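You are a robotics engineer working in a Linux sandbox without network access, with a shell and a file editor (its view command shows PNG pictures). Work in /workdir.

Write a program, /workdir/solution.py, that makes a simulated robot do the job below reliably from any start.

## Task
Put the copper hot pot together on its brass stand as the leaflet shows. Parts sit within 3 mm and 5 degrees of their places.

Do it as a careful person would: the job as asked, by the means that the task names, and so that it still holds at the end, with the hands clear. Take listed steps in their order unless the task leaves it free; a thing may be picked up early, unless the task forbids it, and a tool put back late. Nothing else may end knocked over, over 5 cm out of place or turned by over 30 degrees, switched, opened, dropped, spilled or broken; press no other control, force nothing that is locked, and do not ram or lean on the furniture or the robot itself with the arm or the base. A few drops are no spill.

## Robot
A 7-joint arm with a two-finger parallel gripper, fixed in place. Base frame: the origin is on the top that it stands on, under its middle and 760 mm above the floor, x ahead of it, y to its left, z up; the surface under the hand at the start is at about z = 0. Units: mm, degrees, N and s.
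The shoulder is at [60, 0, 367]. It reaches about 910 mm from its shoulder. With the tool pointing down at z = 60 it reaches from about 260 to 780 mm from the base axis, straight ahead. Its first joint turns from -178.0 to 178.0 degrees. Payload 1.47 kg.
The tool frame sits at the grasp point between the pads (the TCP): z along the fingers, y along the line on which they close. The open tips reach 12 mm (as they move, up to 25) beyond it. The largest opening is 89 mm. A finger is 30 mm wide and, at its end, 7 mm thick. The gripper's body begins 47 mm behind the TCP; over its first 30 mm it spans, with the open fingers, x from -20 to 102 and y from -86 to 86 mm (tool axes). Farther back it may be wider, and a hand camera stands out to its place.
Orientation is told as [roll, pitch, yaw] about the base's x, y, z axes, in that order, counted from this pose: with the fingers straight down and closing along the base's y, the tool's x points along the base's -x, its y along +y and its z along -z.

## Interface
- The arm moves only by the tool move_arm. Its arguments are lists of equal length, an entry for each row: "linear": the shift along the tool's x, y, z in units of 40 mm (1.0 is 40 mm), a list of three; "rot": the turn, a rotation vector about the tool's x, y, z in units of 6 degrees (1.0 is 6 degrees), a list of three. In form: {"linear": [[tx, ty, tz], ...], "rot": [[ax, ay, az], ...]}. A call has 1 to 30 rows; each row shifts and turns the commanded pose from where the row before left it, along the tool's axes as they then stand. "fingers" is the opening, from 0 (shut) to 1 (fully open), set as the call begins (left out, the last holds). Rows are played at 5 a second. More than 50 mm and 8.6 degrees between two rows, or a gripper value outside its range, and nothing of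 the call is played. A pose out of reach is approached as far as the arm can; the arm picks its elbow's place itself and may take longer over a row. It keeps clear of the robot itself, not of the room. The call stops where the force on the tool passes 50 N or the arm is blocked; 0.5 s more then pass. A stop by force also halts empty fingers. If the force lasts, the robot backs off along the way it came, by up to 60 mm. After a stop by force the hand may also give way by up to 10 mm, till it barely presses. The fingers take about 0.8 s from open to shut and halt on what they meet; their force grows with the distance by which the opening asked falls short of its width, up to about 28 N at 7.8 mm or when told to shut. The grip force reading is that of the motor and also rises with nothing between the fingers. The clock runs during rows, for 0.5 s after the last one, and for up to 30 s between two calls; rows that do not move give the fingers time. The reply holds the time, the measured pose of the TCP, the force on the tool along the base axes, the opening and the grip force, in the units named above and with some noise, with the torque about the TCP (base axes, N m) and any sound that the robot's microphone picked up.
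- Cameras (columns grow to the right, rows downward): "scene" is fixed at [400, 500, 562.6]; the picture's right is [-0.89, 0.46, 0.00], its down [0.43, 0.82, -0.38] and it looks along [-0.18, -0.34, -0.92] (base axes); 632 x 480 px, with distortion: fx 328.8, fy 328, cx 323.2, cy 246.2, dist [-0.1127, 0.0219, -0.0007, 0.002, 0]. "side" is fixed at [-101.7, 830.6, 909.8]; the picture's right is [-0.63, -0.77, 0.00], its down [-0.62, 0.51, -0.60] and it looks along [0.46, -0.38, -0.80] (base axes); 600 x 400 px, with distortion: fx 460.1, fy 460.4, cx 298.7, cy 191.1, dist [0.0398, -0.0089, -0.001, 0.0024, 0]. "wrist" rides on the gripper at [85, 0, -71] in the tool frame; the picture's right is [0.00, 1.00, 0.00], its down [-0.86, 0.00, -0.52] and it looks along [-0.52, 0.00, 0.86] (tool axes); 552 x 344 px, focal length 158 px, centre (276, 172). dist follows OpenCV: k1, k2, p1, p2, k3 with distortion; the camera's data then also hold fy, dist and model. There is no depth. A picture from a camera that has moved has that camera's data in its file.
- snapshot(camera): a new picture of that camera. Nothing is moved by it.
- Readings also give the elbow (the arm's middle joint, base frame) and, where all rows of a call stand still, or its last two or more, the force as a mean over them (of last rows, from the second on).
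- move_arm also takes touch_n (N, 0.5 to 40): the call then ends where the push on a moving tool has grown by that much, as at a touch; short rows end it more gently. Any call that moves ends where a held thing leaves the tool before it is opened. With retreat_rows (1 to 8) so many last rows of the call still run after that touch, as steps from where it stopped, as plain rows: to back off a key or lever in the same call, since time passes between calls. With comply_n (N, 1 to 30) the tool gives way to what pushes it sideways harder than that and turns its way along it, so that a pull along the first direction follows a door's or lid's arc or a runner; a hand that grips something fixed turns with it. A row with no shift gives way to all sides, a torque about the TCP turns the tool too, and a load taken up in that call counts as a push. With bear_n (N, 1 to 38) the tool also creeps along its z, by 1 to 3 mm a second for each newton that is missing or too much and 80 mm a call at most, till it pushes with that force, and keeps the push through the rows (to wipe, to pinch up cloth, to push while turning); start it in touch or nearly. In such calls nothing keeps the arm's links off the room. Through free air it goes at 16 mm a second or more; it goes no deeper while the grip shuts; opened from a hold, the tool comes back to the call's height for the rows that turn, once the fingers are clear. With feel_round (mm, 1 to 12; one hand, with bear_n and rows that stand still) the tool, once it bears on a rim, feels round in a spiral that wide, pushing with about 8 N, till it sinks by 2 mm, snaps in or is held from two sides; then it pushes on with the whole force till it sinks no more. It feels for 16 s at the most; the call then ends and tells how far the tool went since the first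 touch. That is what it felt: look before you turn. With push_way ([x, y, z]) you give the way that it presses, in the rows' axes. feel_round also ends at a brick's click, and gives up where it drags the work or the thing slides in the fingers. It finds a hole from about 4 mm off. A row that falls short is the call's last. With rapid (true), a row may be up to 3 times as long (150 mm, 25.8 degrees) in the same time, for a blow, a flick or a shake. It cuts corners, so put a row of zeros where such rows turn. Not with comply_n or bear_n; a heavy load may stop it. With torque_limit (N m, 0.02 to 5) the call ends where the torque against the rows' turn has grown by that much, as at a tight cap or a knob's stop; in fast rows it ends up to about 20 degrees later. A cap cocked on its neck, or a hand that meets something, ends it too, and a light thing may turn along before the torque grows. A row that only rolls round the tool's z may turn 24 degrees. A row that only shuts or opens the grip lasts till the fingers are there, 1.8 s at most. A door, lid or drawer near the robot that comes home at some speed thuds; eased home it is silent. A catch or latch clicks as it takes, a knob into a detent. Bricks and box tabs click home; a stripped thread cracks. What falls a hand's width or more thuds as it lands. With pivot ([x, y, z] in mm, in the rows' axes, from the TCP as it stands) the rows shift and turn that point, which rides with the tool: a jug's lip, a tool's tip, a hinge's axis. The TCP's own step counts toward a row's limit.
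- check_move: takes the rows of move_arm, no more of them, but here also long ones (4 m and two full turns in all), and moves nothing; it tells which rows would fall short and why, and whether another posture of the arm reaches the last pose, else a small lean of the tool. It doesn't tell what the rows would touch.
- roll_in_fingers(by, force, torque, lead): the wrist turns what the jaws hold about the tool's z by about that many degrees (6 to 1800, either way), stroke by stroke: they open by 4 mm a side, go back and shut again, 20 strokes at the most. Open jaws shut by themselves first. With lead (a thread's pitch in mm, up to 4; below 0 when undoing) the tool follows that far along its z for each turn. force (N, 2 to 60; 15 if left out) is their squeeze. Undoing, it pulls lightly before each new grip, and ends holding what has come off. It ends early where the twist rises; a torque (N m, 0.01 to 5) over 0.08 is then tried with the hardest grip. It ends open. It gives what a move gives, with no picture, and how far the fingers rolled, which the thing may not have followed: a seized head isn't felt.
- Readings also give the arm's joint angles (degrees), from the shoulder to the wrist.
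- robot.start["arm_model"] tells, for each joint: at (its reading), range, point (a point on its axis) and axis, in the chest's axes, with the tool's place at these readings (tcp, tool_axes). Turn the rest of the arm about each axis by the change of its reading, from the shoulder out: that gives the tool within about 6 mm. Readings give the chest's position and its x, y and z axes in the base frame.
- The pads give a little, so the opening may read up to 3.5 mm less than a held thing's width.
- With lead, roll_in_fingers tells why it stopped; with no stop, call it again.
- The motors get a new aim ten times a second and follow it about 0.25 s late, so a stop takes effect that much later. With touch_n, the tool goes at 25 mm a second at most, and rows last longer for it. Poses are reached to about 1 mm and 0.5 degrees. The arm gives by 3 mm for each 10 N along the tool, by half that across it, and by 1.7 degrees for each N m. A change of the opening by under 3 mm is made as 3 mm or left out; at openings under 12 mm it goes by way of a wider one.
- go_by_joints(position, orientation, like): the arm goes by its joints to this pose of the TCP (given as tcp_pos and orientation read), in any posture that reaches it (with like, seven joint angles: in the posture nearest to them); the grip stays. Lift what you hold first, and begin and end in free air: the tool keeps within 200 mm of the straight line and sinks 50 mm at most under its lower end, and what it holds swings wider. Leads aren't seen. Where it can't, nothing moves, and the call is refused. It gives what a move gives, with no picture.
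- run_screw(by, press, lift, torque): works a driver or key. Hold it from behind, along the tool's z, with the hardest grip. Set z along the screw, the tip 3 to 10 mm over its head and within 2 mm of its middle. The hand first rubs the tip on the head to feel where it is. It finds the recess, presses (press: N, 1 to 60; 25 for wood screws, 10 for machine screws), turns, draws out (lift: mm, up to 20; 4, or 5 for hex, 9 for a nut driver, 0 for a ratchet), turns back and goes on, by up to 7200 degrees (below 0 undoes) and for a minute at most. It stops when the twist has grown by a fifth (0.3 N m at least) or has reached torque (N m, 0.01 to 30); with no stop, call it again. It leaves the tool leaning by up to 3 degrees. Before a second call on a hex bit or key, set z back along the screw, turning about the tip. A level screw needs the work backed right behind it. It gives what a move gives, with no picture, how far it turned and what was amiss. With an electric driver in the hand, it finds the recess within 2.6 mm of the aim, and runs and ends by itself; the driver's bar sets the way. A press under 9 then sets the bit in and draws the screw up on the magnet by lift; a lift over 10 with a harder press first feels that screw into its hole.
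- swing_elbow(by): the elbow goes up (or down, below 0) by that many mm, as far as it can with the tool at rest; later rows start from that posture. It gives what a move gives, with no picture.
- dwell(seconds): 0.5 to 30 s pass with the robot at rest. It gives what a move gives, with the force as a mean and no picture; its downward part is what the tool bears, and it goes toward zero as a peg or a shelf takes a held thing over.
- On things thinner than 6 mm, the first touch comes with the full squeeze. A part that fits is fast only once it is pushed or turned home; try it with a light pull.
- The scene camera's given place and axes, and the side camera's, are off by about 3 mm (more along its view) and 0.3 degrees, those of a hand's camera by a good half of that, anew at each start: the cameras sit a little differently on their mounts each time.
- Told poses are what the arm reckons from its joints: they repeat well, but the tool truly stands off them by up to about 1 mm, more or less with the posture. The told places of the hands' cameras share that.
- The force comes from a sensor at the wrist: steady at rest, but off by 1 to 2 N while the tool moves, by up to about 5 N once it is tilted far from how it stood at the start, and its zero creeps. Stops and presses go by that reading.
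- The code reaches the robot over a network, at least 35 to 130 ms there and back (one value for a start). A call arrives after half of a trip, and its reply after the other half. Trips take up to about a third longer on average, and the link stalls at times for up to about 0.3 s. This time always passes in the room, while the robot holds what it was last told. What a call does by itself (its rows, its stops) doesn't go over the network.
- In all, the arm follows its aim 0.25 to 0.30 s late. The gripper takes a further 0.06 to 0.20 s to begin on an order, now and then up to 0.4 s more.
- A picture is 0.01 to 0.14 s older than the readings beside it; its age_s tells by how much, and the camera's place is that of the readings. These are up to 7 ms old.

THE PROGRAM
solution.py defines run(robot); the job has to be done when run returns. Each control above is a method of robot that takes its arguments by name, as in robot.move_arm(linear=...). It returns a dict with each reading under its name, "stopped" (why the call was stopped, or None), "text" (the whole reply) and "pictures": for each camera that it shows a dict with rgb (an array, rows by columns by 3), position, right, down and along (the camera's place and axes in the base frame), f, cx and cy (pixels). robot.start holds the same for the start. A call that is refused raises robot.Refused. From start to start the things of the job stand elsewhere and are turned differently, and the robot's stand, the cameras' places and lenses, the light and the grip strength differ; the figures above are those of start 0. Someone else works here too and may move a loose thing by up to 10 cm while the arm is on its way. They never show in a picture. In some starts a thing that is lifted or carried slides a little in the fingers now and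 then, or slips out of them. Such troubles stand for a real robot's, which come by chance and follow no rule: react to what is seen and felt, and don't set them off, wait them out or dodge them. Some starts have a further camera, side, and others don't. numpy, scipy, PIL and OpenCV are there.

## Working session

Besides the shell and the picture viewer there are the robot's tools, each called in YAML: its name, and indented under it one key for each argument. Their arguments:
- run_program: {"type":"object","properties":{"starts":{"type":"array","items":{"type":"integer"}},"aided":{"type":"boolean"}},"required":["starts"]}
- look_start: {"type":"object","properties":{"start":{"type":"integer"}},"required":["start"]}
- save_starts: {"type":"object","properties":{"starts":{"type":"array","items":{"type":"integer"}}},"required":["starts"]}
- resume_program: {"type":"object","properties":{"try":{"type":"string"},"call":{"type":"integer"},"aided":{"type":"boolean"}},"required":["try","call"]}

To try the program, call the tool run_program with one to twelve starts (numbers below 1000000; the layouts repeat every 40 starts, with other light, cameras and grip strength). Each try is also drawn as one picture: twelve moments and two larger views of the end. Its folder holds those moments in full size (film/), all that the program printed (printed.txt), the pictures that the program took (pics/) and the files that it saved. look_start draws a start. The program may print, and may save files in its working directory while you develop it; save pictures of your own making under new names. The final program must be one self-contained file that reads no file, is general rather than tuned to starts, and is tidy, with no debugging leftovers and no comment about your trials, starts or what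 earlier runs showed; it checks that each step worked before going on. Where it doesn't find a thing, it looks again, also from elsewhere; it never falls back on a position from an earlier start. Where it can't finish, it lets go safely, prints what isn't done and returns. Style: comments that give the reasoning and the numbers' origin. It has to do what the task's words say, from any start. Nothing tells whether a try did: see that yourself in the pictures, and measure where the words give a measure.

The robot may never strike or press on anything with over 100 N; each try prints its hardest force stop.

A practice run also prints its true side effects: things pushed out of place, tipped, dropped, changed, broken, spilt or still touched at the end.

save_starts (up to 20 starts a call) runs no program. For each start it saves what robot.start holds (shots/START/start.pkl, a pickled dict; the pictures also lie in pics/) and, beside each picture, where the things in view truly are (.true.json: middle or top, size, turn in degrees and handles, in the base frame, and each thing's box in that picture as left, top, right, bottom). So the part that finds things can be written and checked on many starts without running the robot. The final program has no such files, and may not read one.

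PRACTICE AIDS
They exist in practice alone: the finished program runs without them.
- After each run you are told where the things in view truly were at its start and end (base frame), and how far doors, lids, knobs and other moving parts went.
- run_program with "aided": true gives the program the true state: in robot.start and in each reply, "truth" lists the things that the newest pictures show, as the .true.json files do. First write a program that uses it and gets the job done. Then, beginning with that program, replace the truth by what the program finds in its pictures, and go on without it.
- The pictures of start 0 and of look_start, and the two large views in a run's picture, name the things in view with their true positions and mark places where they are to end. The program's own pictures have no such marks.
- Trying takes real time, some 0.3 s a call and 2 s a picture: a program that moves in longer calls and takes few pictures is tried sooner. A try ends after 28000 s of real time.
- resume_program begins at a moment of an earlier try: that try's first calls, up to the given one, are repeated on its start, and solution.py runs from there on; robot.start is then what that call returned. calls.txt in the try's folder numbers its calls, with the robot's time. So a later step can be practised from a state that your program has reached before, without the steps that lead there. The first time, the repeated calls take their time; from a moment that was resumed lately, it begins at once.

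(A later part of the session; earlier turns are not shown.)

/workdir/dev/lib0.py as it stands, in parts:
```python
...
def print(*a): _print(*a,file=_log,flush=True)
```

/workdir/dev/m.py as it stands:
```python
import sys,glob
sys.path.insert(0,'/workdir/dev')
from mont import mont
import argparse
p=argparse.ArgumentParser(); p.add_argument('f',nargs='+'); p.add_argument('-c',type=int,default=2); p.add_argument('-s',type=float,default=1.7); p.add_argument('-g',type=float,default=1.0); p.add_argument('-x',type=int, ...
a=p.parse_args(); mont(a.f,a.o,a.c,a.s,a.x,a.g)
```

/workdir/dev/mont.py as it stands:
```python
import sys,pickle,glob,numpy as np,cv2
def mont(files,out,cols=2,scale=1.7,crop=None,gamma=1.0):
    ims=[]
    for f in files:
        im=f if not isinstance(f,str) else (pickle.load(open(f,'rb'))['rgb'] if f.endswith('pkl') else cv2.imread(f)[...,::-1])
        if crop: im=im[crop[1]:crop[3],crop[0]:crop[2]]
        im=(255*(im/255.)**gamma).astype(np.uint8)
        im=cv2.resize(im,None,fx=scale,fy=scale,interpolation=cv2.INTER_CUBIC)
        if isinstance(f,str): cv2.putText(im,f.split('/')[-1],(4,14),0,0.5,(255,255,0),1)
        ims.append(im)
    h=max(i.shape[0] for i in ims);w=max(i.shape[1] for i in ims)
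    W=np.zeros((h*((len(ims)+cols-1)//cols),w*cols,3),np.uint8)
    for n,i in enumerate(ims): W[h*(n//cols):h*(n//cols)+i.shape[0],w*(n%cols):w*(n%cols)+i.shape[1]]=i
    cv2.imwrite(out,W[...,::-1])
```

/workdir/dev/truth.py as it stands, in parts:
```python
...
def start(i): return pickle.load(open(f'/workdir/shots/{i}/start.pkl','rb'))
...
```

View /tmp/m.png

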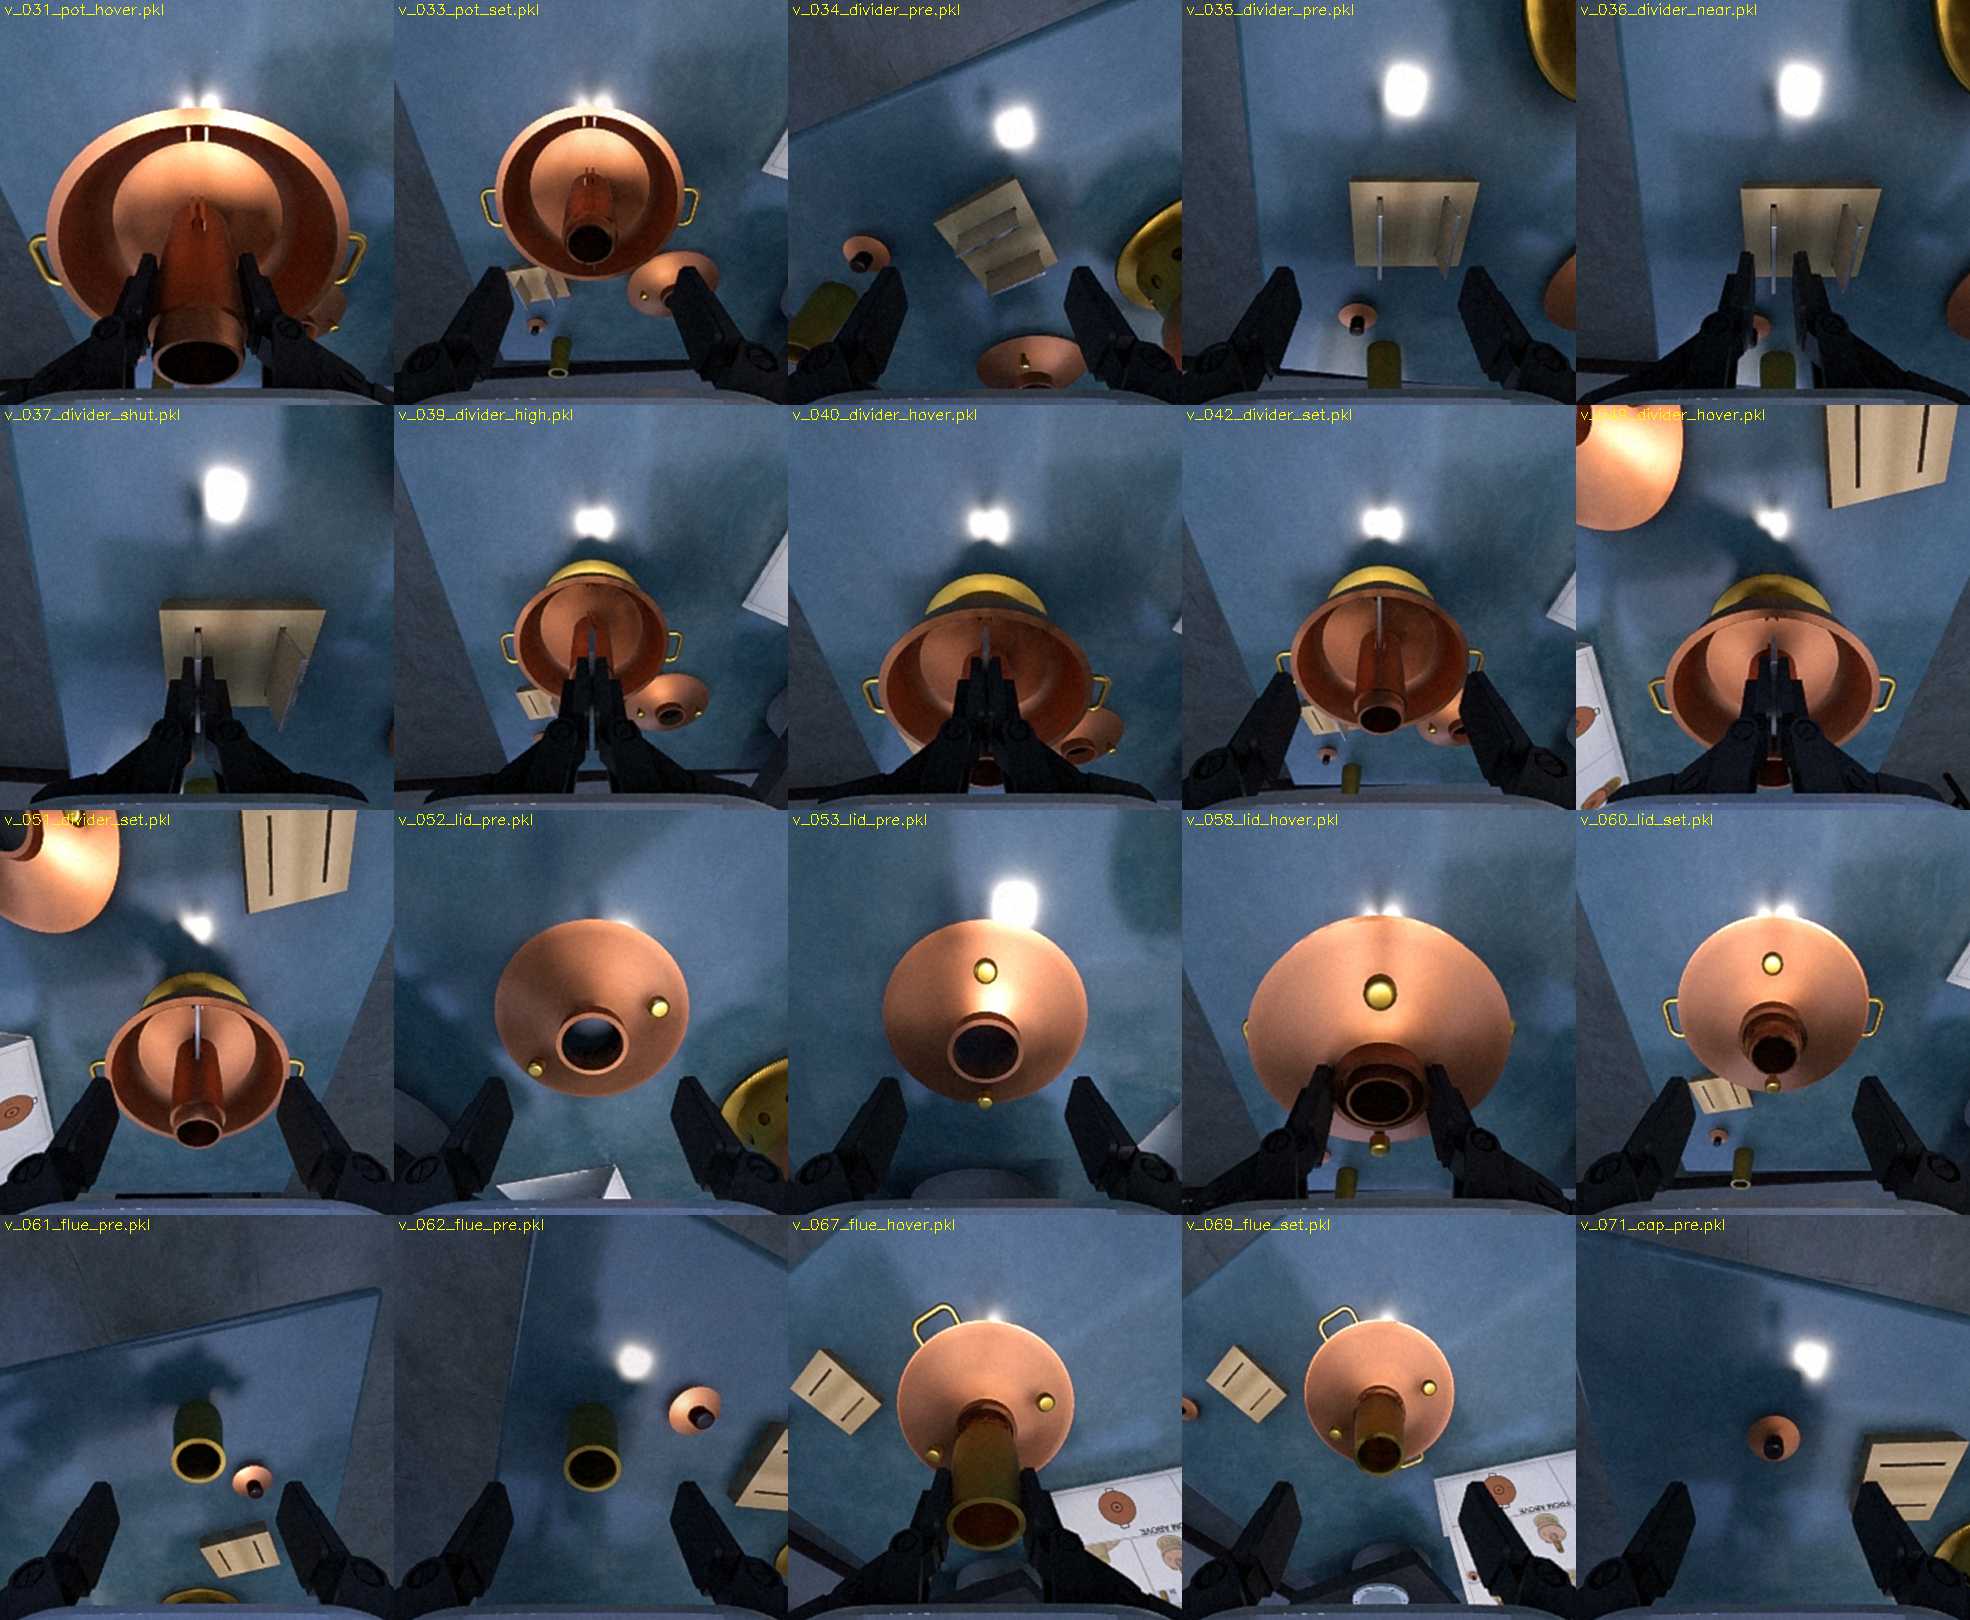

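```bash
cd /workdir; cat dev/e5.py | head -50; for s in 3 27; do grep -v "^go.*\] [0-9.]* [0-9.]*  $" runs/011_start$s/log.txt | cut -c1-200 | head -60; done; python - <<'E'
import pickle
d=pickle.load(open('/workdir/runs/010_start24/v_069_flue_set.pkl','rb'))
for t in d['truth']: print(t)
s=pickle.load(open('/workdir/shots/0/start.pkl','rb'))
print(s['arm_model']); print(s.keys())
E
ls runs/00[4-9]*/ runs/012*/ | grep pkl | tr '\n' ' '
```

```text
def run(robot):
    a=Arm2(robot); T=a.T; rng=np.random.default_rng(int(abs(a.p[0])*10))
    AZ=lambda c:np.degrees(np.arctan2(c[1],c[0]-60))
    a.go([a.p[0],a.p[1],400])
    c=T['cap']['centre']; a.J([c[0],c[1],380],hand(AZ(c)))
    for n,g,w,ztip in (('cap',40,16,14),('flue',64,41,14),('cup',64,44,14)):
      c=np.array(T[n]['centre']); a.J([c[0],c[1],200],hand(AZ(c)))
      for k in range(4 if n!='cup' else 2):
        a.shot(n); t=T[n]; c=np.array(t['centre'])
        if t['tilt']>5 or c[2]<0: break
        sq=rng.choice([0,w-4]); st=rng.choice([8,25])
        a.go([c[0],c[1],110],hand(AZ(c)),fingers=g/89); z=ztip+tip(w); a.go([c[0],c[1],z]); a.grip(sq); f=a.last['grip_force']
        r=a.go([c[0],c[1],z+200],step=st)
        if not r['stopped']: a.shot(n); s=(a.p[2]-T[n]['centre'][2]-(z-c[2]),T[n]['tilt']); r=a.go([c[0],c[1],z+12],step=25)
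        print('RESULT',n,k,'force',f,'step',st,'DROP at %d'%(a.p[2]-z) if r['stopped'] else np.round(s,1))
        if not r['stopped']: a.go([c[0],c[1],z],touch_n=4)
        a.grip(g); a.go([c[0],c[1],200])
J [617. 149. 380.] [14.8, 20.2, 0.3, 82.0, -0.3, 78.0, 0.0] [0.6 0.2 0.5] None [0.2, -0.1, -0.2] 88.8 5.1 
J [617. 149. 200.] [14.6, 28.4, 0.5, 100.2, -0.5, 51.7, 0.3] [-0.5  0.1 -0.4] None [-0.2, -0.2, -0.1] 88.8 6.4 
  shot cap [616.5 149.1 199.6] [([617.0, 149.0, 15.0], -137.0, 0)]
grip 0 16.0 26.8 [616.8, 149.0, 38.6] [0.0, 0.1, 0.3] [0.0, 0.0, 0.01] None
  shot cap [616.9 148.7 238.5] [([618.0, 149.0, 215.0], -137.0, 0)]
RESULT cap 0 force 26.8 step 8 [-0.5  0. ]
grip 40 39.6 0.0 [616.6, 149.1, 38.9] [0.2, 0.1, 0.2] [-0.03, 0.03, 0.0] None
  shot cap [616.9 149.  200.3] [([617.0, 149.0, 15.0], -137.0, 0)]
grip 0 15.2 27.1 [616.9, 149.3, 38.7] [0.1, -0.1, 0.0] [-0.02, 0.03, 0.0] None
  shot cap [616.9 149.  238.8] [([633.0, 153.0, 215.0], -112.0, 0)]
RESULT cap 1 force 27.1 step 25 [-0.2  0. ]
go [617. 149.  39.] err [-0.8  0.1 -0.1] [-0.24  0.14  0.02] [0.3, 0.0, 0.2] 14.8 36.0 stopped in row 2: the force on the tool changed by as much as was aske 
grip 40 39.6 0.0 [616.2, 149.1, 38.8] [0.1, 0.2, 0.0] [-0.03, 0.01, 0.01] None
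  shot cap [617.4 150.2 200.2] [([633.0, 153.0, 15.0], -109.0, 0)]
grip 12 16.0 9.8 [632.8, 153.3, 38.8] [0.4, 0.1, 0.4] [0.01, 0.03, -0.01] None
  shot cap [633.6 153.6 238.4] [([634.0, 153.0, 215.0], -110.0, 0)]
RESULT cap 2 force 9.8 step 25 [-0.6  0. ]
go [633. 153.  39.] err [-0.3 -0.1  0. ] [-0.24  0.14  0.05] [0.5, 0.2, 0.0] 16.0 50.4 stopped in row 2: the force on the tool changed by as much as was aske 
grip 40 40.0 0.1 [632.7, 152.9, 38.9] [0.4, 0.3, 0.0] [-0.05, 0.05, 0.0] None
  shot cap [632.7 153.1 199.6] [([633.0, 153.0, 15.0], -110.0, 0)]
grip 0 16.0 26.7 [632.6, 152.7, 38.6] [0.3, 0.0, 0.2] [0.0, 0.02, -0.01] None
  shot cap [633.4 153.7 238.3] [([634.0, 153.0, 215.0], -110.0, 0)]
RESULT cap 3 force 26.7 step 8 [-0.7  0. ]
grip 40 39.6 0.0 [632.8, 152.6, 38.9] [0.2, 0.0, 0.2] [0.0, 0.03, 0.0] None
J [404. 288. 200.] [38.5, 6.7, 1.5, 131.7, -0.4, 41.3, 0.4] [-0.3  0.1  0.4] None [0.3, 0.0, 0.1] 39.6 72.8 
  shot flue [403.7 288.1 200.4] [([404.0, 288.0, 33.0], 118.0, 0)]
grip 37 44.0 16.2 [403.9, 288.1, 37.5] [0.1, -0.2, 0.0] [0.02, 0.02, 0.01] None
  shot flue [403.7 288.5 237.7] [([404.0, 288.0, 202.0], 115.0, 0)]
RESULT flue 0 force 16.2 step 8 [31.  0.]
go [404.  288.   37.7] err [ 0.7  0.3 12.7] [ 0.18 -0.37  0.06] [0.2, -0.1, -0.8] 41.2 87.0 stopped in row 1: the force on the tool changed by as much as was aske 
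grip 64 64.0 0.0 [403.9, 288.1, 51.0] [0.2, 0.0, 0.0] [-0.02, 0.04, 0.01] None
  shot flue [402.9 287.6 200.6] [([402.0, 287.0, 33.0], 112.0, 0)]
grip 37 42.8 16.3 [401.2, 286.4, 38.3] [0.2, -0.1, 0.1] [0.01, 0.03, 0.0] None
  shot flue [401.3 286.4 238.3] [([402.0, 287.0, 233.0], 112.0, 0)]
RESULT flue 1 force 16.3 step 8 [0.6 0. ]
grip 64 63.6 0.1 [402.1, 286.7, 38.4] [-0.1, -0.2, 0.3] [0.03, 0.0, 0.0] None
  shot flue [401.5 286.5 200.5] [([403.0, 287.0, 33.0], 112.0, 0)]
grip 37 42.8 16.1 [402.6, 286.9, 38.5] [-0.4, -0.2, 0.1] [0.04, -0.01, 0.0] None
  shot flue [403.1 286.4 238.2] [([403.0, 286.0, 233.0], 112.0, 0)]
RESULT flue 2 force 16.1 step 8 [0.5 0. ]
grip 64 63.6 0.0 [402.7, 286.5, 38.3] [-0.1, -0.3, 0.4] [0.04, 0.01, 0.0] None
  shot flue [403.1 286.3 201. ] [([403.0, 286.0, 33.0], 112.0, 0)]
grip 37 42.8 16.4 [402.9, 285.6, 38.1] [-0.2, -0.5, 0.6] [0.11, 0.06, 0.0] None
  shot flue [402.4 285.6 238. ] [([403.0, 286.0, 233.0], 112.0, 0)]
RESULT flue 3 force 16.4 step 8 [0.3 0. ]
go [403.  286.   37.7] err [-0.8 -0.7 12.7] [-0.09 -0.21  0.18] [-0.3, -0.8, 0.8] 40.8 139.2 stopped in row 1: the force on the tool changed by as much as was aske 
grip 64 63.6 0.3 [402.2, 285.4, 50.3] [0.0, -0.2, 0.5] [0.03, 0.02, 0.0] None
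J [674. 105. 200.] [9.7, 37.0, 0.0, 86.2, -0.1, 56.9, -0.1] [ 0.2 -0.3  0. ] None [0.0, -0.1, 0.2] 63.6 144.2 
  shot cup [674.2 104.7 200. ] [([674.0, 105.0, 15.0], -19.0, 0)]
grip 40 43.6 8.7 [674.3, 105.4, 37.6] [0.1, -0.4, 0.8] [0.04, 0.0, 0.0] None
  shot cup [674.3 105.1 237.4] [([674.0, 105.0, 213.0], -14.0, 0)]
RESULT cup 0 force 8.7 step 8 [2. 0.]
go [674.  105.   37.4] err [0.1 0.3 1.6] [-0.1  -0.02  0.2 ] [0.1, -0.1, 0.7] 43.2 158.1 stopped in row 2: the force on the tool changed by as much as was aske 
grip 64 63.6 0.0 [674.1, 105.3, 38.9] [0.0, -0.3, 0.6] [0.04, 0.0, -0.01] None
  shot cup [674.2 105.7 200.4] [([674.0, 105.0, 15.0], -14.0, 0)]
grip 40 43.2 8.7 [673.5, 105.1, 36.9] [0.0, -0.3, 0.4] [0.07, 0.0, 0.0] None
  shot cup [673.9 106.  237.7] [([674.0, 106.0, 216.0], -14.0, 0)]
RESULT cup 1 force 8.7 step 25 [-0.7  0. ]
go [674.  105.   37.4] err [-1.5  0.2 -0.6] [-0.1  -0.02  0.2 ] [0.2, -0.3, -0.1] 43.2 172.1 stopped in row 2: the force on the tool changed by as much as was aske 
grip 64 64.0 0.0 [672.5, 105.2, 36.8] [0.0, -0.5, 0.1] [0.06, 0.0, 0.0] None
J [426. 263. 380.] [30.4, -5.3, 5.0, 114.0, 0.7, 71.3, -0.6] [-0.1 -0.2  0. ] None [-0.5, -0.3, 0.1] 88.8 5.3 
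J [426. 263. 200.] [29.8, 7.3, 5.8, 131.0, -0.8, 41.9, 0.6] [-0.1 -0.5 -0.1] None [-0.5, -0.2, 0.2] 88.8 6.8 
  shot cap [425.9 262.5 199.9] [([426.0, 263.0, 15.0], -174.0, 0)]
grip 12 16.1 13.0 [426.3, 262.9, 38.4] [-0.2, -0.3, 0.7] [0.06, -0.04, 0.01] None
  shot cap [426.1 262.9 239. ] [([427.0, 262.0, 216.0], -174.0, 0)]
RESULT cap 0 force 13.0 step 8 [-1.  0.]
grip 40 40.0 0.0 [425.8, 263.4, 38.8] [-0.1, 0.1, 0.4] [-0.02, 0.0, 0.01] None
  shot cap [425.8 262.8 199.7] [([426.0, 263.0, 15.0], -174.0, 0)]
grip 12 16.1 13.0 [426.0, 263.1, 39.2] [0.0, 0.0, 0.6] [0.02, -0.01, 0.01] None
  shot cap [425.9 262.9 239.3] [([426.0, 262.0, 215.0], -174.0, 0)]
RESULT cap 1 force 13.0 step 25 [0.3 0. ]
go [426. 263.  39.] err [0.3 0.3 0.2] [ 0.22  0.04 -0.  ] [-0.2, -0.7, 1.3] 16.1 37.1 stopped in row 2: the force on the tool changed by as much as was aske 
grip 40 40.0 0.1 [426.2, 263.2, 39.1] [-0.5, -0.5, 0.2] [0.07, -0.06, 0.01] None
  shot cap [425.4 261.8 200.4] [([427.0, 263.0, 15.0], -174.0, 0)]
grip 12 16.1 13.0 [426.2, 262.7, 39.3] [-0.1, 0.0, 0.7] [0.01, -0.01, 0.01] None
  shot cap [426.5 261.6 239.1] [([428.0, 262.0, 215.0], -174.0, 0)]
RESULT cap 2 force 13.0 step 8 [0.1 0. ]
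grip 40 40.0 0.3 [425.9, 262.1, 39.1] [-0.6, -0.1, 0.4] [0.02, -0.09, 0.01] None
  shot cap [426.4 262.4 200.1] [([427.0, 262.0, 15.0], -174.0, 0)]
grip 0 16.1 26.6 [426.0, 261.7, 39.1] [-0.4, 0.0, 0.4] [0.0, -0.04, 0.0] None
  shot cap [426.4 261.3 239.2] [([428.0, 261.0, 215.0], -174.0, 0)]
RESULT cap 3 force 26.6 step 25 [0.2 0. ]
grip 40 39.6 0.1 [426.4, 261.6, 38.9] [-0.4, -0.2, 0.1] [0.04, -0.06, 0.01] None
J [245. 371. 200.] [48.0, 1.1, 15.3, 138.9, -0.4, 39.8, 0.2] [ 1.5 -0.6 -0.2] None [0.1, -0.1, 0.4] 39.6 76.5 
  shot flue [246.5 370.4 199.8] [([245.0, 371.0, 33.0], -50.0, 0)]
grip 37 43.9 26.1 [244.9, 371.3, 37.8] [-0.4, -0.3, 0.8] [0.05, -0.05, 0.01] None
go [245.  371.  237.7] err [-1.000e-01  2.000e-01 -1.512e+02] [ 0.   0.  -0.1] [-0.2, -0.2, -0.8] 38.0 84.2 stopped in row 7: the held thing left the tool; the commanded pose is  
RESULT flue 0 force 26.1 step 8 DROP at 48
grip 64 63.7 0.0 [245.1, 371.6, 86.7] [-0.5, -0.2, 0.0] [0.04, -0.07, 0.01] None
  shot flue [244.8 371.2 200.1] [([246.0, 372.0, 33.0], -12.0, 0)]
grip 0 43.7 26.7 [245.8, 371.6, 37.8] [0.1, 0.1, -0.1] [-0.02, -0.02, 0.01] None
  shot flue [245.6 372.1 237.7] [([246.0, 373.0, 233.0], -12.0, 0)]
RESULT flue 1 force 26.7 step 8 [-0.  0.]
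grip 64 63.9 0.1 [245.6, 372.1, 37.8] [-0.2, -0.1, 0.1] [0.03, -0.02, 0.01] None
  shot flue [245.3 372.1 199.9] [([246.0, 373.0, 33.0], -12.0, 0)]
grip 0 43.7 26.9 [245.7, 372.5, 37.8] [0.0, 0.1, 0.4] [-0.01, 0.02, 0.01] None
  shot flue [245.7 373.  237.8] [([246.0, 373.0, 233.0], -12.0, 0)]
RESULT flue 2 force 26.9 step 8 [0.1 0. ]
go [246.  373.   37.7] err [ 0.  -0.3  8.6] [ 0.   0.  -0.1] [0.3, -0.3, 0.7] 41.6 120.9 stopped in row 1: the force on the tool changed by as much as was aske 
grip 64 63.9 0.2 [246.0, 372.7, 46.3] [0.3, -0.3, 0.4] [0.04, 0.05, 0.02] None
  shot flue [245.4 372.5 200.5] [([247.0, 373.0, 33.0], -9.0, 0)]
grip 0 42.8 26.3 [246.2, 372.9, 38.0] [-0.1, 0.1, 0.5] [-0.01, -0.02, 0.02] None
  shot flue [246.4 372.5 238.1] [([247.0, 372.0, 233.0], -9.0, 0)]
RESULT flue 3 force 26.3 step 25 [0.4 0. ]
grip 64 64.4 0.1 [246.6, 372.7, 38.3] [0.3, -0.1, 0.6] [0.01, 0.05, 0.01] None
J [604. 101. 200.] [9.5, 24.4, 1.2, 106.4, -0.5, 49.4, 0.2] [0.2 0.9 0.1] None [-0.2, -0.3, 0.4] 64.4 141.9 
  shot cup [604.2 101.9 200.1] [([604.0, 101.0, 15.0], 106.0, 0)]
grip 0 43.7 26.8 [603.9, 101.2, 37.7] [0.0, -0.3, 0.8] [0.05, 0.02, 0.01] None
  shot cup [604.2 101.3 237.5] [([604.0, 100.0, 215.0], 108.0, 1)]
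RESULT cup 0 force 26.8 step 25 [0.1 1. ]
go [604.  101.   37.4] err [0.  0.2 0.5] [0.08 0.12 0.08] [0.3, 0.1, 0.6] 43.7 154.4 stopped in row 2: the force on the tool changed by as much as was aske 
grip 64 63.7 0.0 [604.0, 101.2, 37.9] [0.0, 0.1, 0.6] [-0.01, 0.01, 0.01] None
  shot cup [604.7 100.8 201. ] [([604.0, 100.0, 15.0], 108.0, 0)]
grip 40 43.7 13.1 [603.6, 100.4, 37.7] [-0.1, -0.3, 0.4] [0.03, -0.01, 0.01] None
  shot cup [604.3  99.8 237.7] [([605.0, 99.0, 215.0], 108.0, 0)]
RESULT cup 1 force 13.1 step 25 [0.3 0. ]
grip 64 63.9 0.1 [603.8, 100.6, 37.9] [0.3, -0.1, 0.5] [0.01, 0.05, 0.01] None
{'name': 'steel fuel cup', 'centre': [454.0, -246.0, 23.0], 'size': [44.0, 44.0, 30.0], 'yaw': -131.0, 'tilt': 0, 'foot_top_z': [8.0, 38.0]}
{'name': 'black flame ring', 'centre': [455.0, -246.0, 40.0], 'size': [52.0, 52.0, 20.0], 'yaw': 2.0, 'tilt': 0, 'foot_top_z': [30.0, 50.0]}
{'name': 'copper chimney pot', 'centre': [455.0, -246.0, 106.0], 'size': [164.0, 207.0, 112.0], 'yaw': -95.0, 'tilt': 0, 'foot_top_z': [50.0, 162.0]}
{'name': 'steel divider', 'centre': [451.0, -296.0, 83.0], 'size': [52.0, 3.0, 41.0], 'yaw': -95.0, 'tilt': 0, 'foot_top_z': [62.0, 103.0]}
{'name': 'steel divider', 'centre': [460.0, -196.0, 83.0], 'size': [52.0, 3.0, 41.0], 'yaw': 85.0, 'tilt': 0, 'foot_top_z': [62.0, 103.0]}
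{'name': 'copper ring lid', 'centre': [456.0, -246.0, 123.0], 'size': [164.0, 164.0, 37.0], 'yaw': 85.0, 'tilt': 0, 'foot_top_z': [104.0, 141.0]}
{'name': 'brass flue', 'centre': [456.0, -246.0, 183.0], 'size': [46.0, 46.0, 66.0], 'yaw': -32.0, 'tilt': 0, 'foot_top_z': [150.0, 216.0]}
{'name': 'damper cap', 'centre': [591.0, 48.0, 15.0], 'size': [42.0, 42.0, 30.0], 'yaw': 95.0, 'tilt': 0, 'foot_top_z': [0.0, 30.0]}
{'name': 'brass burner stand', 'centre': [454.0, -246.0, 29.0], 'size': [156.0, 156.0, 58.0], 'yaw': 85.0, 'tilt': 0, 'foot_top_z': [0.0, 58.0]}
{'name': 'divider rack', 'centre': [558.0, -72.0, 9.0], 'size': [75.0, 90.0, 18.0], 'yaw': 97.0, 'tilt': 0, 'foot_top_z': [0.0, 18.0]}
{'name': 'leaflet', 'centre': [76.0, -409.0, 133.0], 'size': [420.0, 193.0, 265.0], 'yaw': 73.0, 'tilt': 0, 'foot_top_z': [0.0, 265.0]}
{'at': [39.58, -7.73, 5.17, 132.55, 0.85, 55.16, -135.75], 'range': [[-175.0, 175.0], [-116.0, 118.0], [-175.0, 175.0], [-3.0, 181.0], [-175.0, 175.0], [-95.0, 178.0], [-175.0, 175.0]], 'point': [[60.0, 0.0, 0.0], [60.0, 0.0, 0.0], [29.6, -25.1, 290.4], [66.5, 11.5, 297.4], [298.9, 239.3, 165.3], [298.9, 239.3, 165.3], [353.4, 292.3, 68.3]], 'axis': [[0.0, 0.0, 1.0], [-0.6372, 0.7707, 0.0], [-0.1037, -0.0857, 0.9909], [-0.7034, 0.7107, -0.0121], [0.5881, 0.5724, -0.5713], [-0.6974, 0.7167, 0.0001], [-0.0001, 0.0, -1.0]], 'slides': [False, False, False, False, False, False, False], 'tcp': [353.3, 292.3, -81.5], 'tool_axes': [[-1.0, 0.0005, 0.0001], [0.0005, 1.0, 0.0], [-0.0001, 0.0, -1.0]]}
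dict_keys(['stopped', 'text', 'time', 'tcp_pos', 'orientation', 'force', 'ft_torque', 'finger_gap', 'grip_force', 'joint angles', 'elbow', 'chest position', 'chest axes', 'pictures', 'arm_model'])
v_000_over.pkl v_001_over.pkl v_002_over.pkl v_003_leaf.pkl v_004_leaf.pkl v_005_leaf.pkl v_006_leaf.pkl v_007_leaf.pkl v_008_stand.pkl v_009_stand.pkl v_010_stand.pkl v_011_stand.pkl v_012_pot.pkl v_013_pot.pkl v_014_pot.pkl v_015_pot.pkl v_016_pot.pkl v_017_pot.pkl v_018_pot.pkl v_019_cup.pkl v_020_cup.pkl v_021_cup.pkl v_022_cap.pkl v_023_cap.pkl v_024_cap.pkl v_025_rack.pkl v_026_rack.pkl v_027_rack.pkl v_028_flue.pkl v_029_flue.pkl v_030_flue.pkl v_031_lid.pkl v_032_lid.pkl v_033_lid.pkl v_000_over.pkl v_001_over.pkl v_002_pot.pkl v_003_pot.pkl v_004_pot.pkl v_005_pot.pkl v_006_pot.pkl v_007_pot.pkl v_008_pot.pkl v_009_pot.pkl v_010_divider_pre.pkl v_011_divider_at.pkl v_012_divider_shut.pkl v_013_divider_up.pkl v_014_divider_side.pkl v_015_cap_pre.pkl v_016_cap_at.pkl v_017_cap_shut.pkl v_018_cap_up.pkl v_019_cap_side.pkl v_020_cap_under.pkl v_021_ring_pre.pkl v_022_ring_at.pkl v_023_ring_shut.pkl v_024_ring_up.pkl v_025_ring_side.pkl v_026_ring_under.pkl v_027_cup_pre.pkl v_028_cup_at.pkl v_029_cup_shut.pkl v_030_cup_up.pkl v_031_cup_side.pkl v_032_cup_under.pkl v_033_flue_pre.pkl v_034_flue_at.pkl v_035_flue_shut.pkl v_036_flue_up.pkl v_037_flue_side.pkl v_038_flue_under.pkl v_039_lid_pre.pkl v_040_lid_at.pkl v_041_lid_shut.pkl v_042_lid_up.pkl v_043_lid_side.pkl v_044_lid_under.pkl v_045_pot_pre.pkl v_046_pot_at.pkl v_047_pot_shut.pkl v_048_pot_up.pkl v_049_pot_side.pkl v_050_pot_under.pkl v_000_over.pkl v_001_divider_pre.pkl v_002_divider_at.pkl v_003_divider_shut.pkl v_004_divider_up.pkl v_005_divider_side.pkl v_006_cap_pre.pkl v_007_cap_at.pkl v_008_cap_shut.pkl v_009_cap_up.pkl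 v_010_cap_side.pkl v_011_cap_under.pkl v_012_ring_pre.pkl v_013_ring_at.pkl v_014_ring_shut.pkl v_015_ring_up.pkl v_016_ring_side.pkl v_017_cup_pre.pkl v_018_cup_at.pkl v_019_cup_shut.pkl v_020_cup_up.pkl v_021_cup_side.pkl v_022_flue_pre.pkl v_023_flue_at.pkl v_024_flue_shut.pkl v_025_flue_up.pkl v_026_flue_side.pkl v_027_pot_pre.pkl v_028_pot_at.pkl v_029_pot_shut.pkl v_030_pot_up.pkl v_031_pot_side.pkl v_000_over.pkl v_001_divider_pre.pkl v_002_divider_at.pkl v_003_divider_shut.pkl v_004_divider_up.pkl v_005_divider_side.pkl v_006_cap_pre.pkl v_007_cap_at.pkl v_008_cap_shut.pkl v_009_cap_up.pkl v_010_cap_side.pkl v_011_cap_under.pkl v_012_ring_pre.pkl v_013_ring_at.pkl v_014_ring_shut.pkl v_015_ring_up.pkl v_016_ring_side.pkl v_017_cup_pre.pkl v_018_cup_at.pkl v_019_cup_shut.pkl v_020_cup_up.pkl v_021_cup_side.pkl v_022_flue_pre.pkl v_023_flue_at.pkl v_024_flue_shut.pkl v_025_flue_up.pkl v_026_flue_side.pkl v_027_pot_pre.pkl v_028_pot_at.pkl v_029_pot_shut.pkl v_030_pot_up.pkl v_031_pot_side.pkl v_000_over.pkl v_001_divider_pre.pkl v_002_divider_at.pkl v_003_divider_shut.pkl v_004_divider_up.pkl v_005_divider_side.pkl v_006_cap_pre.pkl v_007_cap_at.pkl v_008_cap_shut.pkl v_009_cap_up.pkl v_010_cap_side.pkl v_011_cap_under.pkl v_012_ring_pre.pkl v_013_ring_at.pkl v_014_ring_shut.pkl v_015_ring_up.pkl v_016_ring_side.pkl v_017_cup_pre.pkl v_018_cup_at.pkl v_019_cup_shut.pkl v_020_cup_up.pkl v_021_cup_side.pkl v_022_flue_pre.pkl v_023_flue_at.pkl v_024_flue_shut.pkl v_025_flue_up.pkl v_026_flue_side.pkl v_027_pot_pre.pkl v_028_pot_at.pkl v_029_pot_shut.pkl v_030_pot_up.pkl v_031_pot_side.pkl v_000_over.pkl v_001_divider_pre.pkl v_002_divider_at.pkl v_003_divider_shut.pkl v_004_divider_up.pkl v_005_divider_side.pkl v_006_cap_pre.pkl v_007_cap_at.pkl v_008_cap_shut.pkl v_009_cap_up.pkl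 v_010_cap_side.pkl v_011_cap_under.pkl v_012_ring_pre.pkl v_013_ring_at.pkl v_014_ring_shut.pkl v_015_ring_up.pkl v_016_ring_side.pkl v_017_cup_pre.pkl v_018_cup_at.pkl v_019_cup_shut.pkl v_020_cup_up.pkl v_021_cup_side.pkl v_022_flue_pre.pkl v_023_flue_at.pkl v_024_flue_shut.pkl v_025_flue_up.pkl v_026_flue_side.pkl v_027_lid_pre.pkl v_028_lid_at.pkl v_029_lid_shut.pkl v_030_lid_up.pkl v_031_lid_side.pkl v_032_pot_pre.pkl v_033_pot_at.pkl v_034_pot_shut.pkl v_035_pot_up.pkl v_036_pot_side.pkl v_000_hand.pkl v_001_hand.pkl v_002_hand.pkl v_003_divider_flat.pkl v_004_divider_flat.pkl v_005_divider_flat.pkl v_006_divider_flat.pkl v_007_flat.pkl v_008_flat.pkl 
```

```bash
cd /workdir; python dev/m.py runs/004_start0/v_0{08,10,12,14,17,19,22,25,28,31}*.pkl runs/005_start9/v_0{02,03,04,05,06}*.pkl -c 5 -s 1.5 -x 146 50 406 290 -o /tmp/m.png;  python dev/m.py runs/009_start9/v_*{side,under}*.pkl -c 4 -s 0.8  -o /tmp/m2.png -g 0.7
```

```text
(no output)
```

View /tmp/m.png

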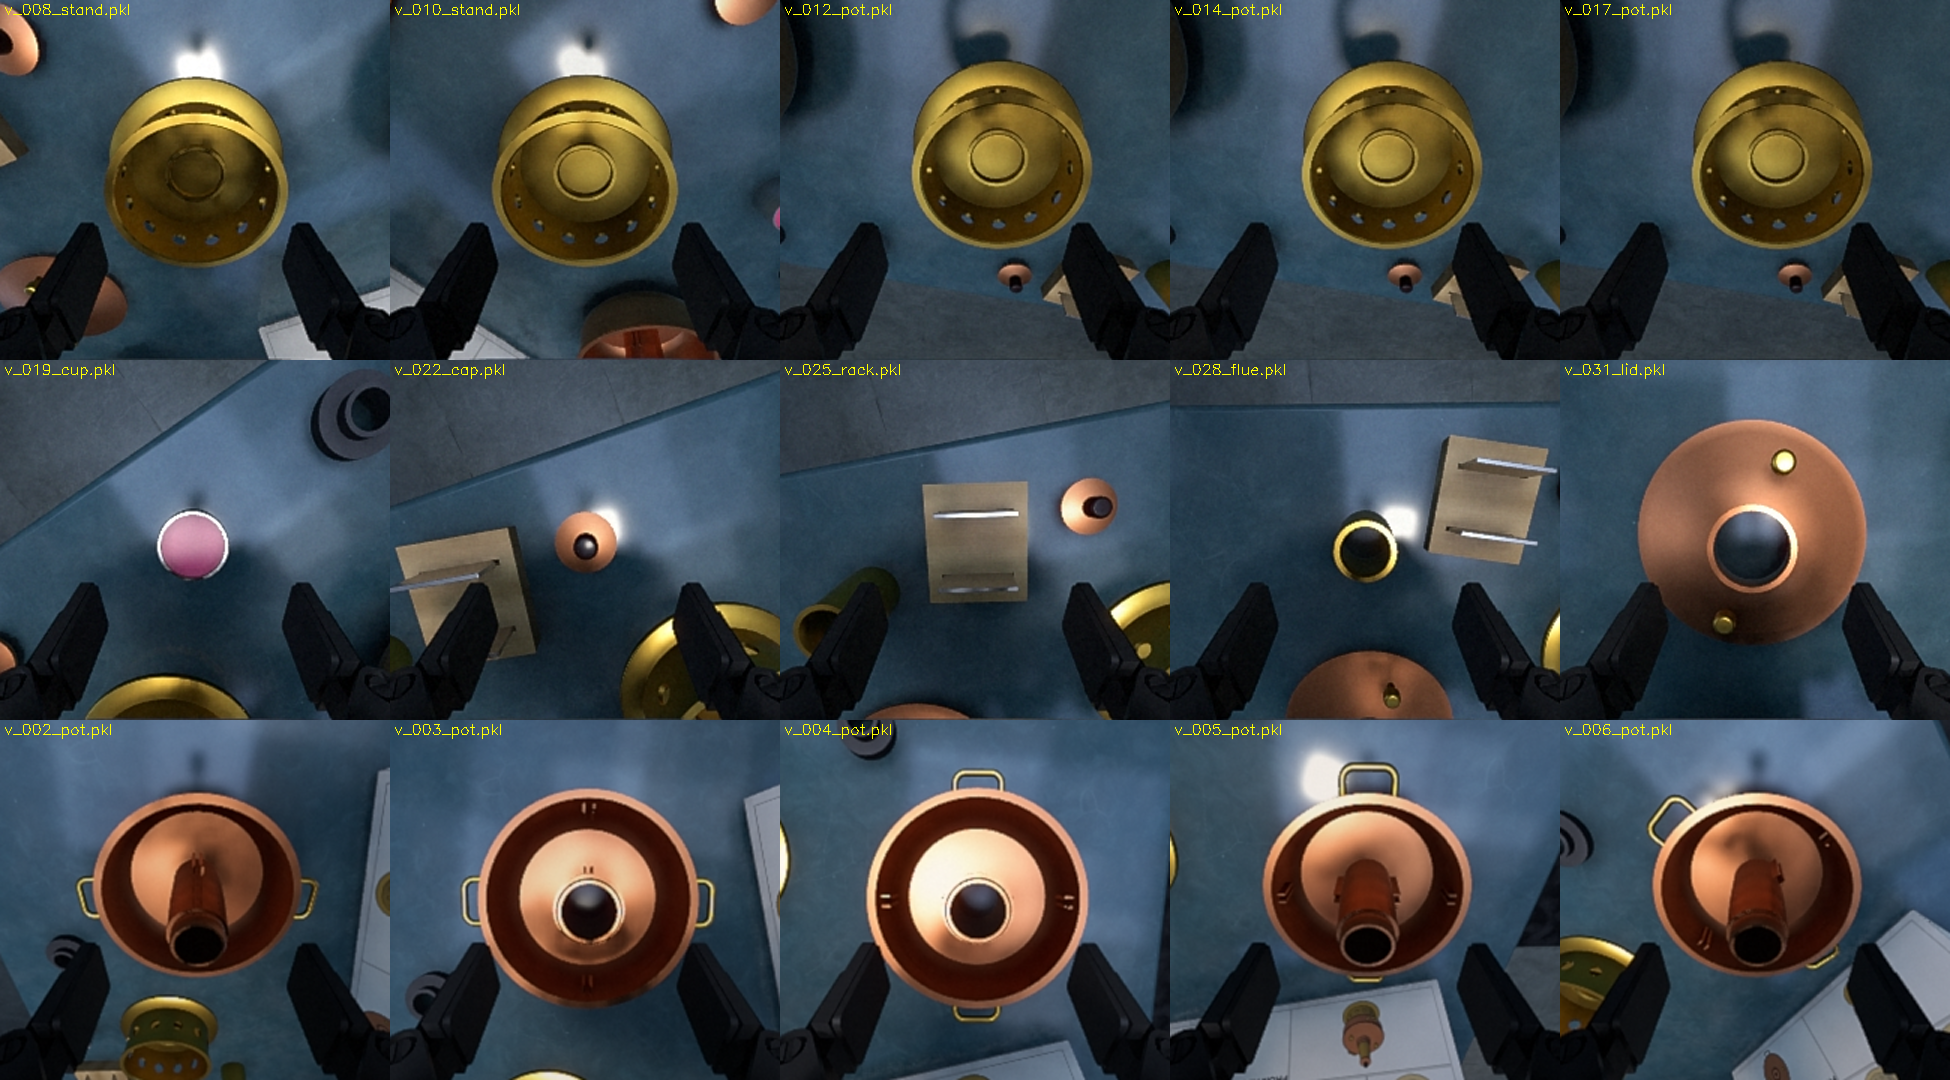

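View /tmp/m2.png

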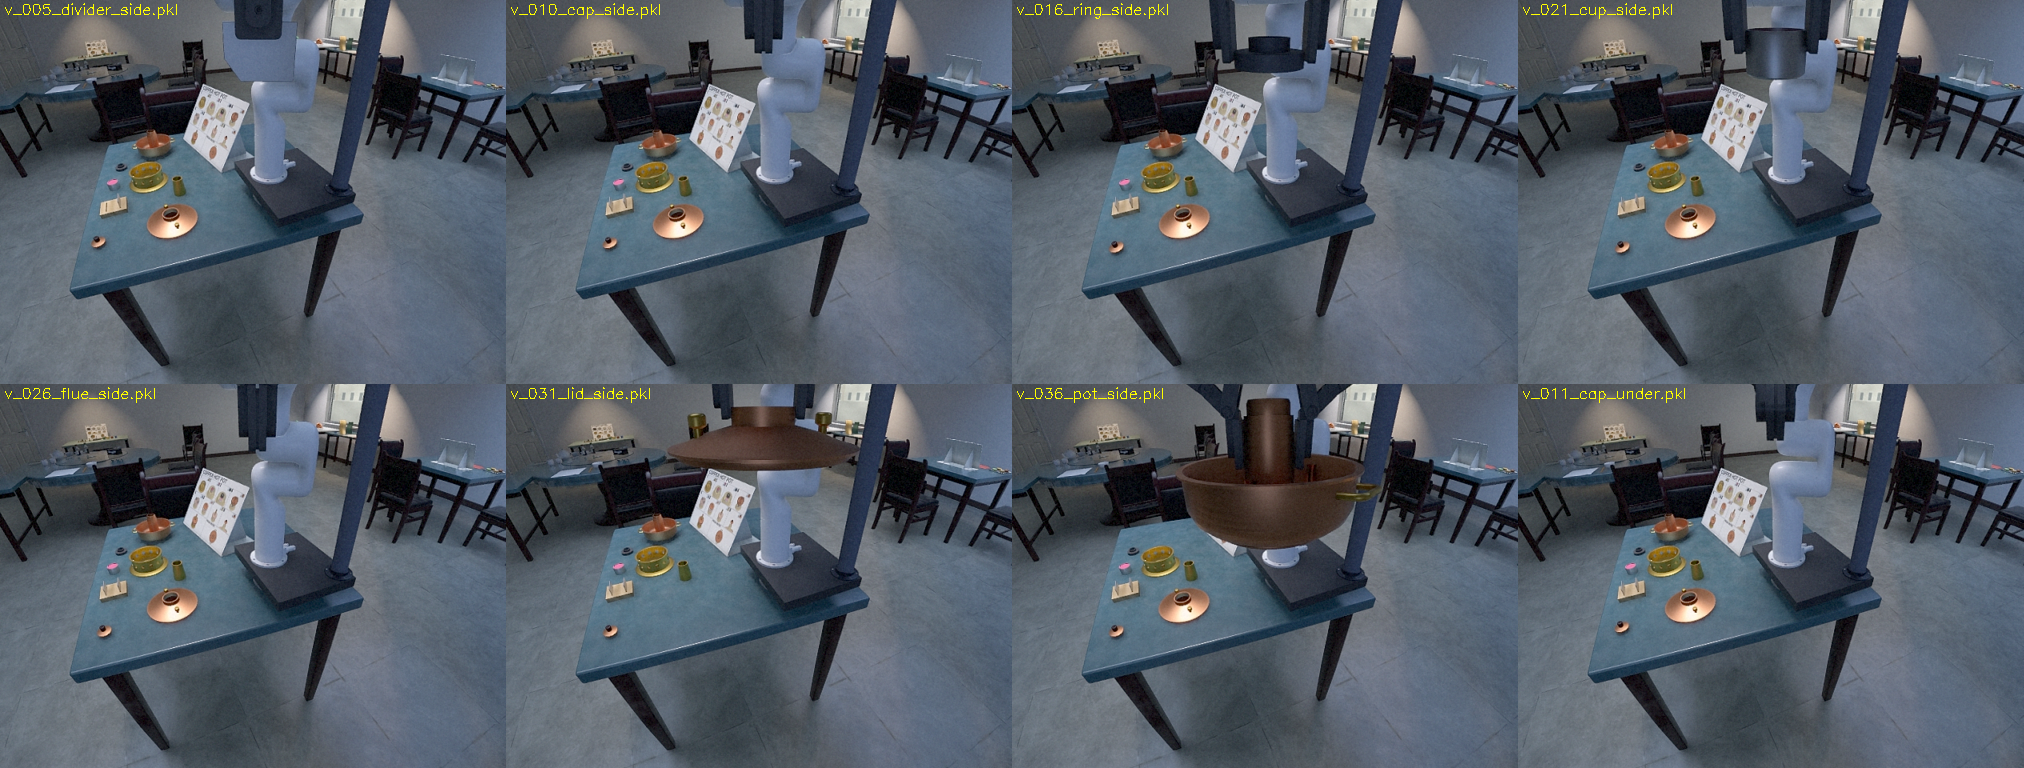

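```bash
cd /workdir; cat > dev/side.py <<'E'
import sys,glob,pickle,numpy as np,cv2
sys.path.insert(0,'dev')
from mont import mont
def proj(d,P):
    A=np.array([d['right'],d['down'],d['along']]); c=(P-d['position'])@A.T; x,y=c[...,0]/c[...,2],c[...,1]/c[...,2]
    k1,k2,p1,p2,k3=d.get('dist',[0]*5); r2=x*x+y*y; g=1+r2*(k1+r2*(k2+r2*k3))
    return np.stack([d['f']*(x*g+2*p1*x*y+p2*(r2+2*x*x))+d['cx']-.5,d.get('fy',d['f'])*(y*g+p1*(r2+2*y*y)+2*p2*x*y)+d['cy']-.5],-1)
if __name__=='__main__':
  ims=[]
  for n in ['cap','ring','flue','divider','lid','pot']:
    k=0
    for f in sorted(glob.glob(f'runs/00[5-9]*/v_*_{n}_side.pkl'))[::-1]:
        d=pickle.load(open(f,'rb'))
        T=[t for t in d['truth'] if t['name'].endswith(n) and t['centre'][2]>200]
        if not T: continue
        t=T[0]; c=np.array(t['centre']); c[2]-=t['size'][2]/2
        v=c-d['position']; print(f,t,v.round()); v[2]=0; v/=np.linalg.norm(v); e=np.cross(v,[0,0,1])
        W=90 if n in('lid','pot') else 40; s=640/(2*W); top=2*W-(30 if W>50 else 10)
        X,Z=np.meshgrid(np.arange(640)/s-W,top-np.arange(640)/s)
        uv=proj(d,c+X[...,None]*e+Z[...,None]*[0,0,1]).astype(np.float32)
        im=cv2.remap(d['rgb'],uv[...,0],uv[...,1],cv2.INTER_CUBIC); im=(255*(im/255.)**.6).astype(np.uint8)
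        for x in range(-W,W,10):
            for z in range(-30,top,10): cv2.circle(im,(int((x+W)*s),int((top-z)*s)),1+(x==0 or z==0),(0,255,0),-1)
        ims.append(im); k+=1
        if k==1: break
  mont(ims,'/tmp/m.png',3,1)
E
python dev/side.py
```

```text
runs/007_start9/v_010_cap_side.pkl {'name': 'damper cap', 'centre': [634.0, -5.0, 306.0], 'size': [42.0, 42.0, 30.0], 'yaw': 14.0, 'tilt': 0, 'foot_top_z': [290.0, 321.0]} [ 234. -655. -272.]
runs/009_start9/v_016_ring_side.pkl {'name': 'black flame ring', 'centre': [315.0, 465.0, 537.0], 'size': [52.0, 52.0, 20.0], 'yaw': 23.0, 'tilt': 0, 'foot_top_z': [527.0, 547.0]} [ -85. -185.  -36.]
runs/007_start9/v_026_flue_side.pkl {'name': 'brass flue', 'centre': [350.0, -163.0, 294.0], 'size': [46.0, 46.0, 66.0], 'yaw': 44.0, 'tilt': 0, 'foot_top_z': [261.0, 327.0]} [ -50. -813. -302.]
runs/009_start9/v_005_divider_side.pkl {'name': 'steel divider', 'centre': [313.0, 464.0, 537.0], 'size': [52.0, 3.0, 41.0], 'yaw': -25.0, 'tilt': 0, 'foot_top_z': [517.0, 558.0]} [ -87. -186.  -46.]
runs/009_start9/v_031_lid_side.pkl {'name': 'copper ring lid', 'centre': [298.0, 428.0, 538.0], 'size': [164.0, 164.0, 37.0], 'yaw': 168.0, 'tilt': 1, 'foot_top_z': [517.0, 559.0]} [-102. -222.  -43.]
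runs/009_start9/v_036_pot_side.pkl {'name': 'copper chimney pot', 'centre': [298.0, 428.0, 506.0], 'size': [164.0, 207.0, 112.0], 'yaw': -155.0, 'tilt': 3, 'foot_top_z': [443.0, 568.0]} [-102. -222. -112.]
```

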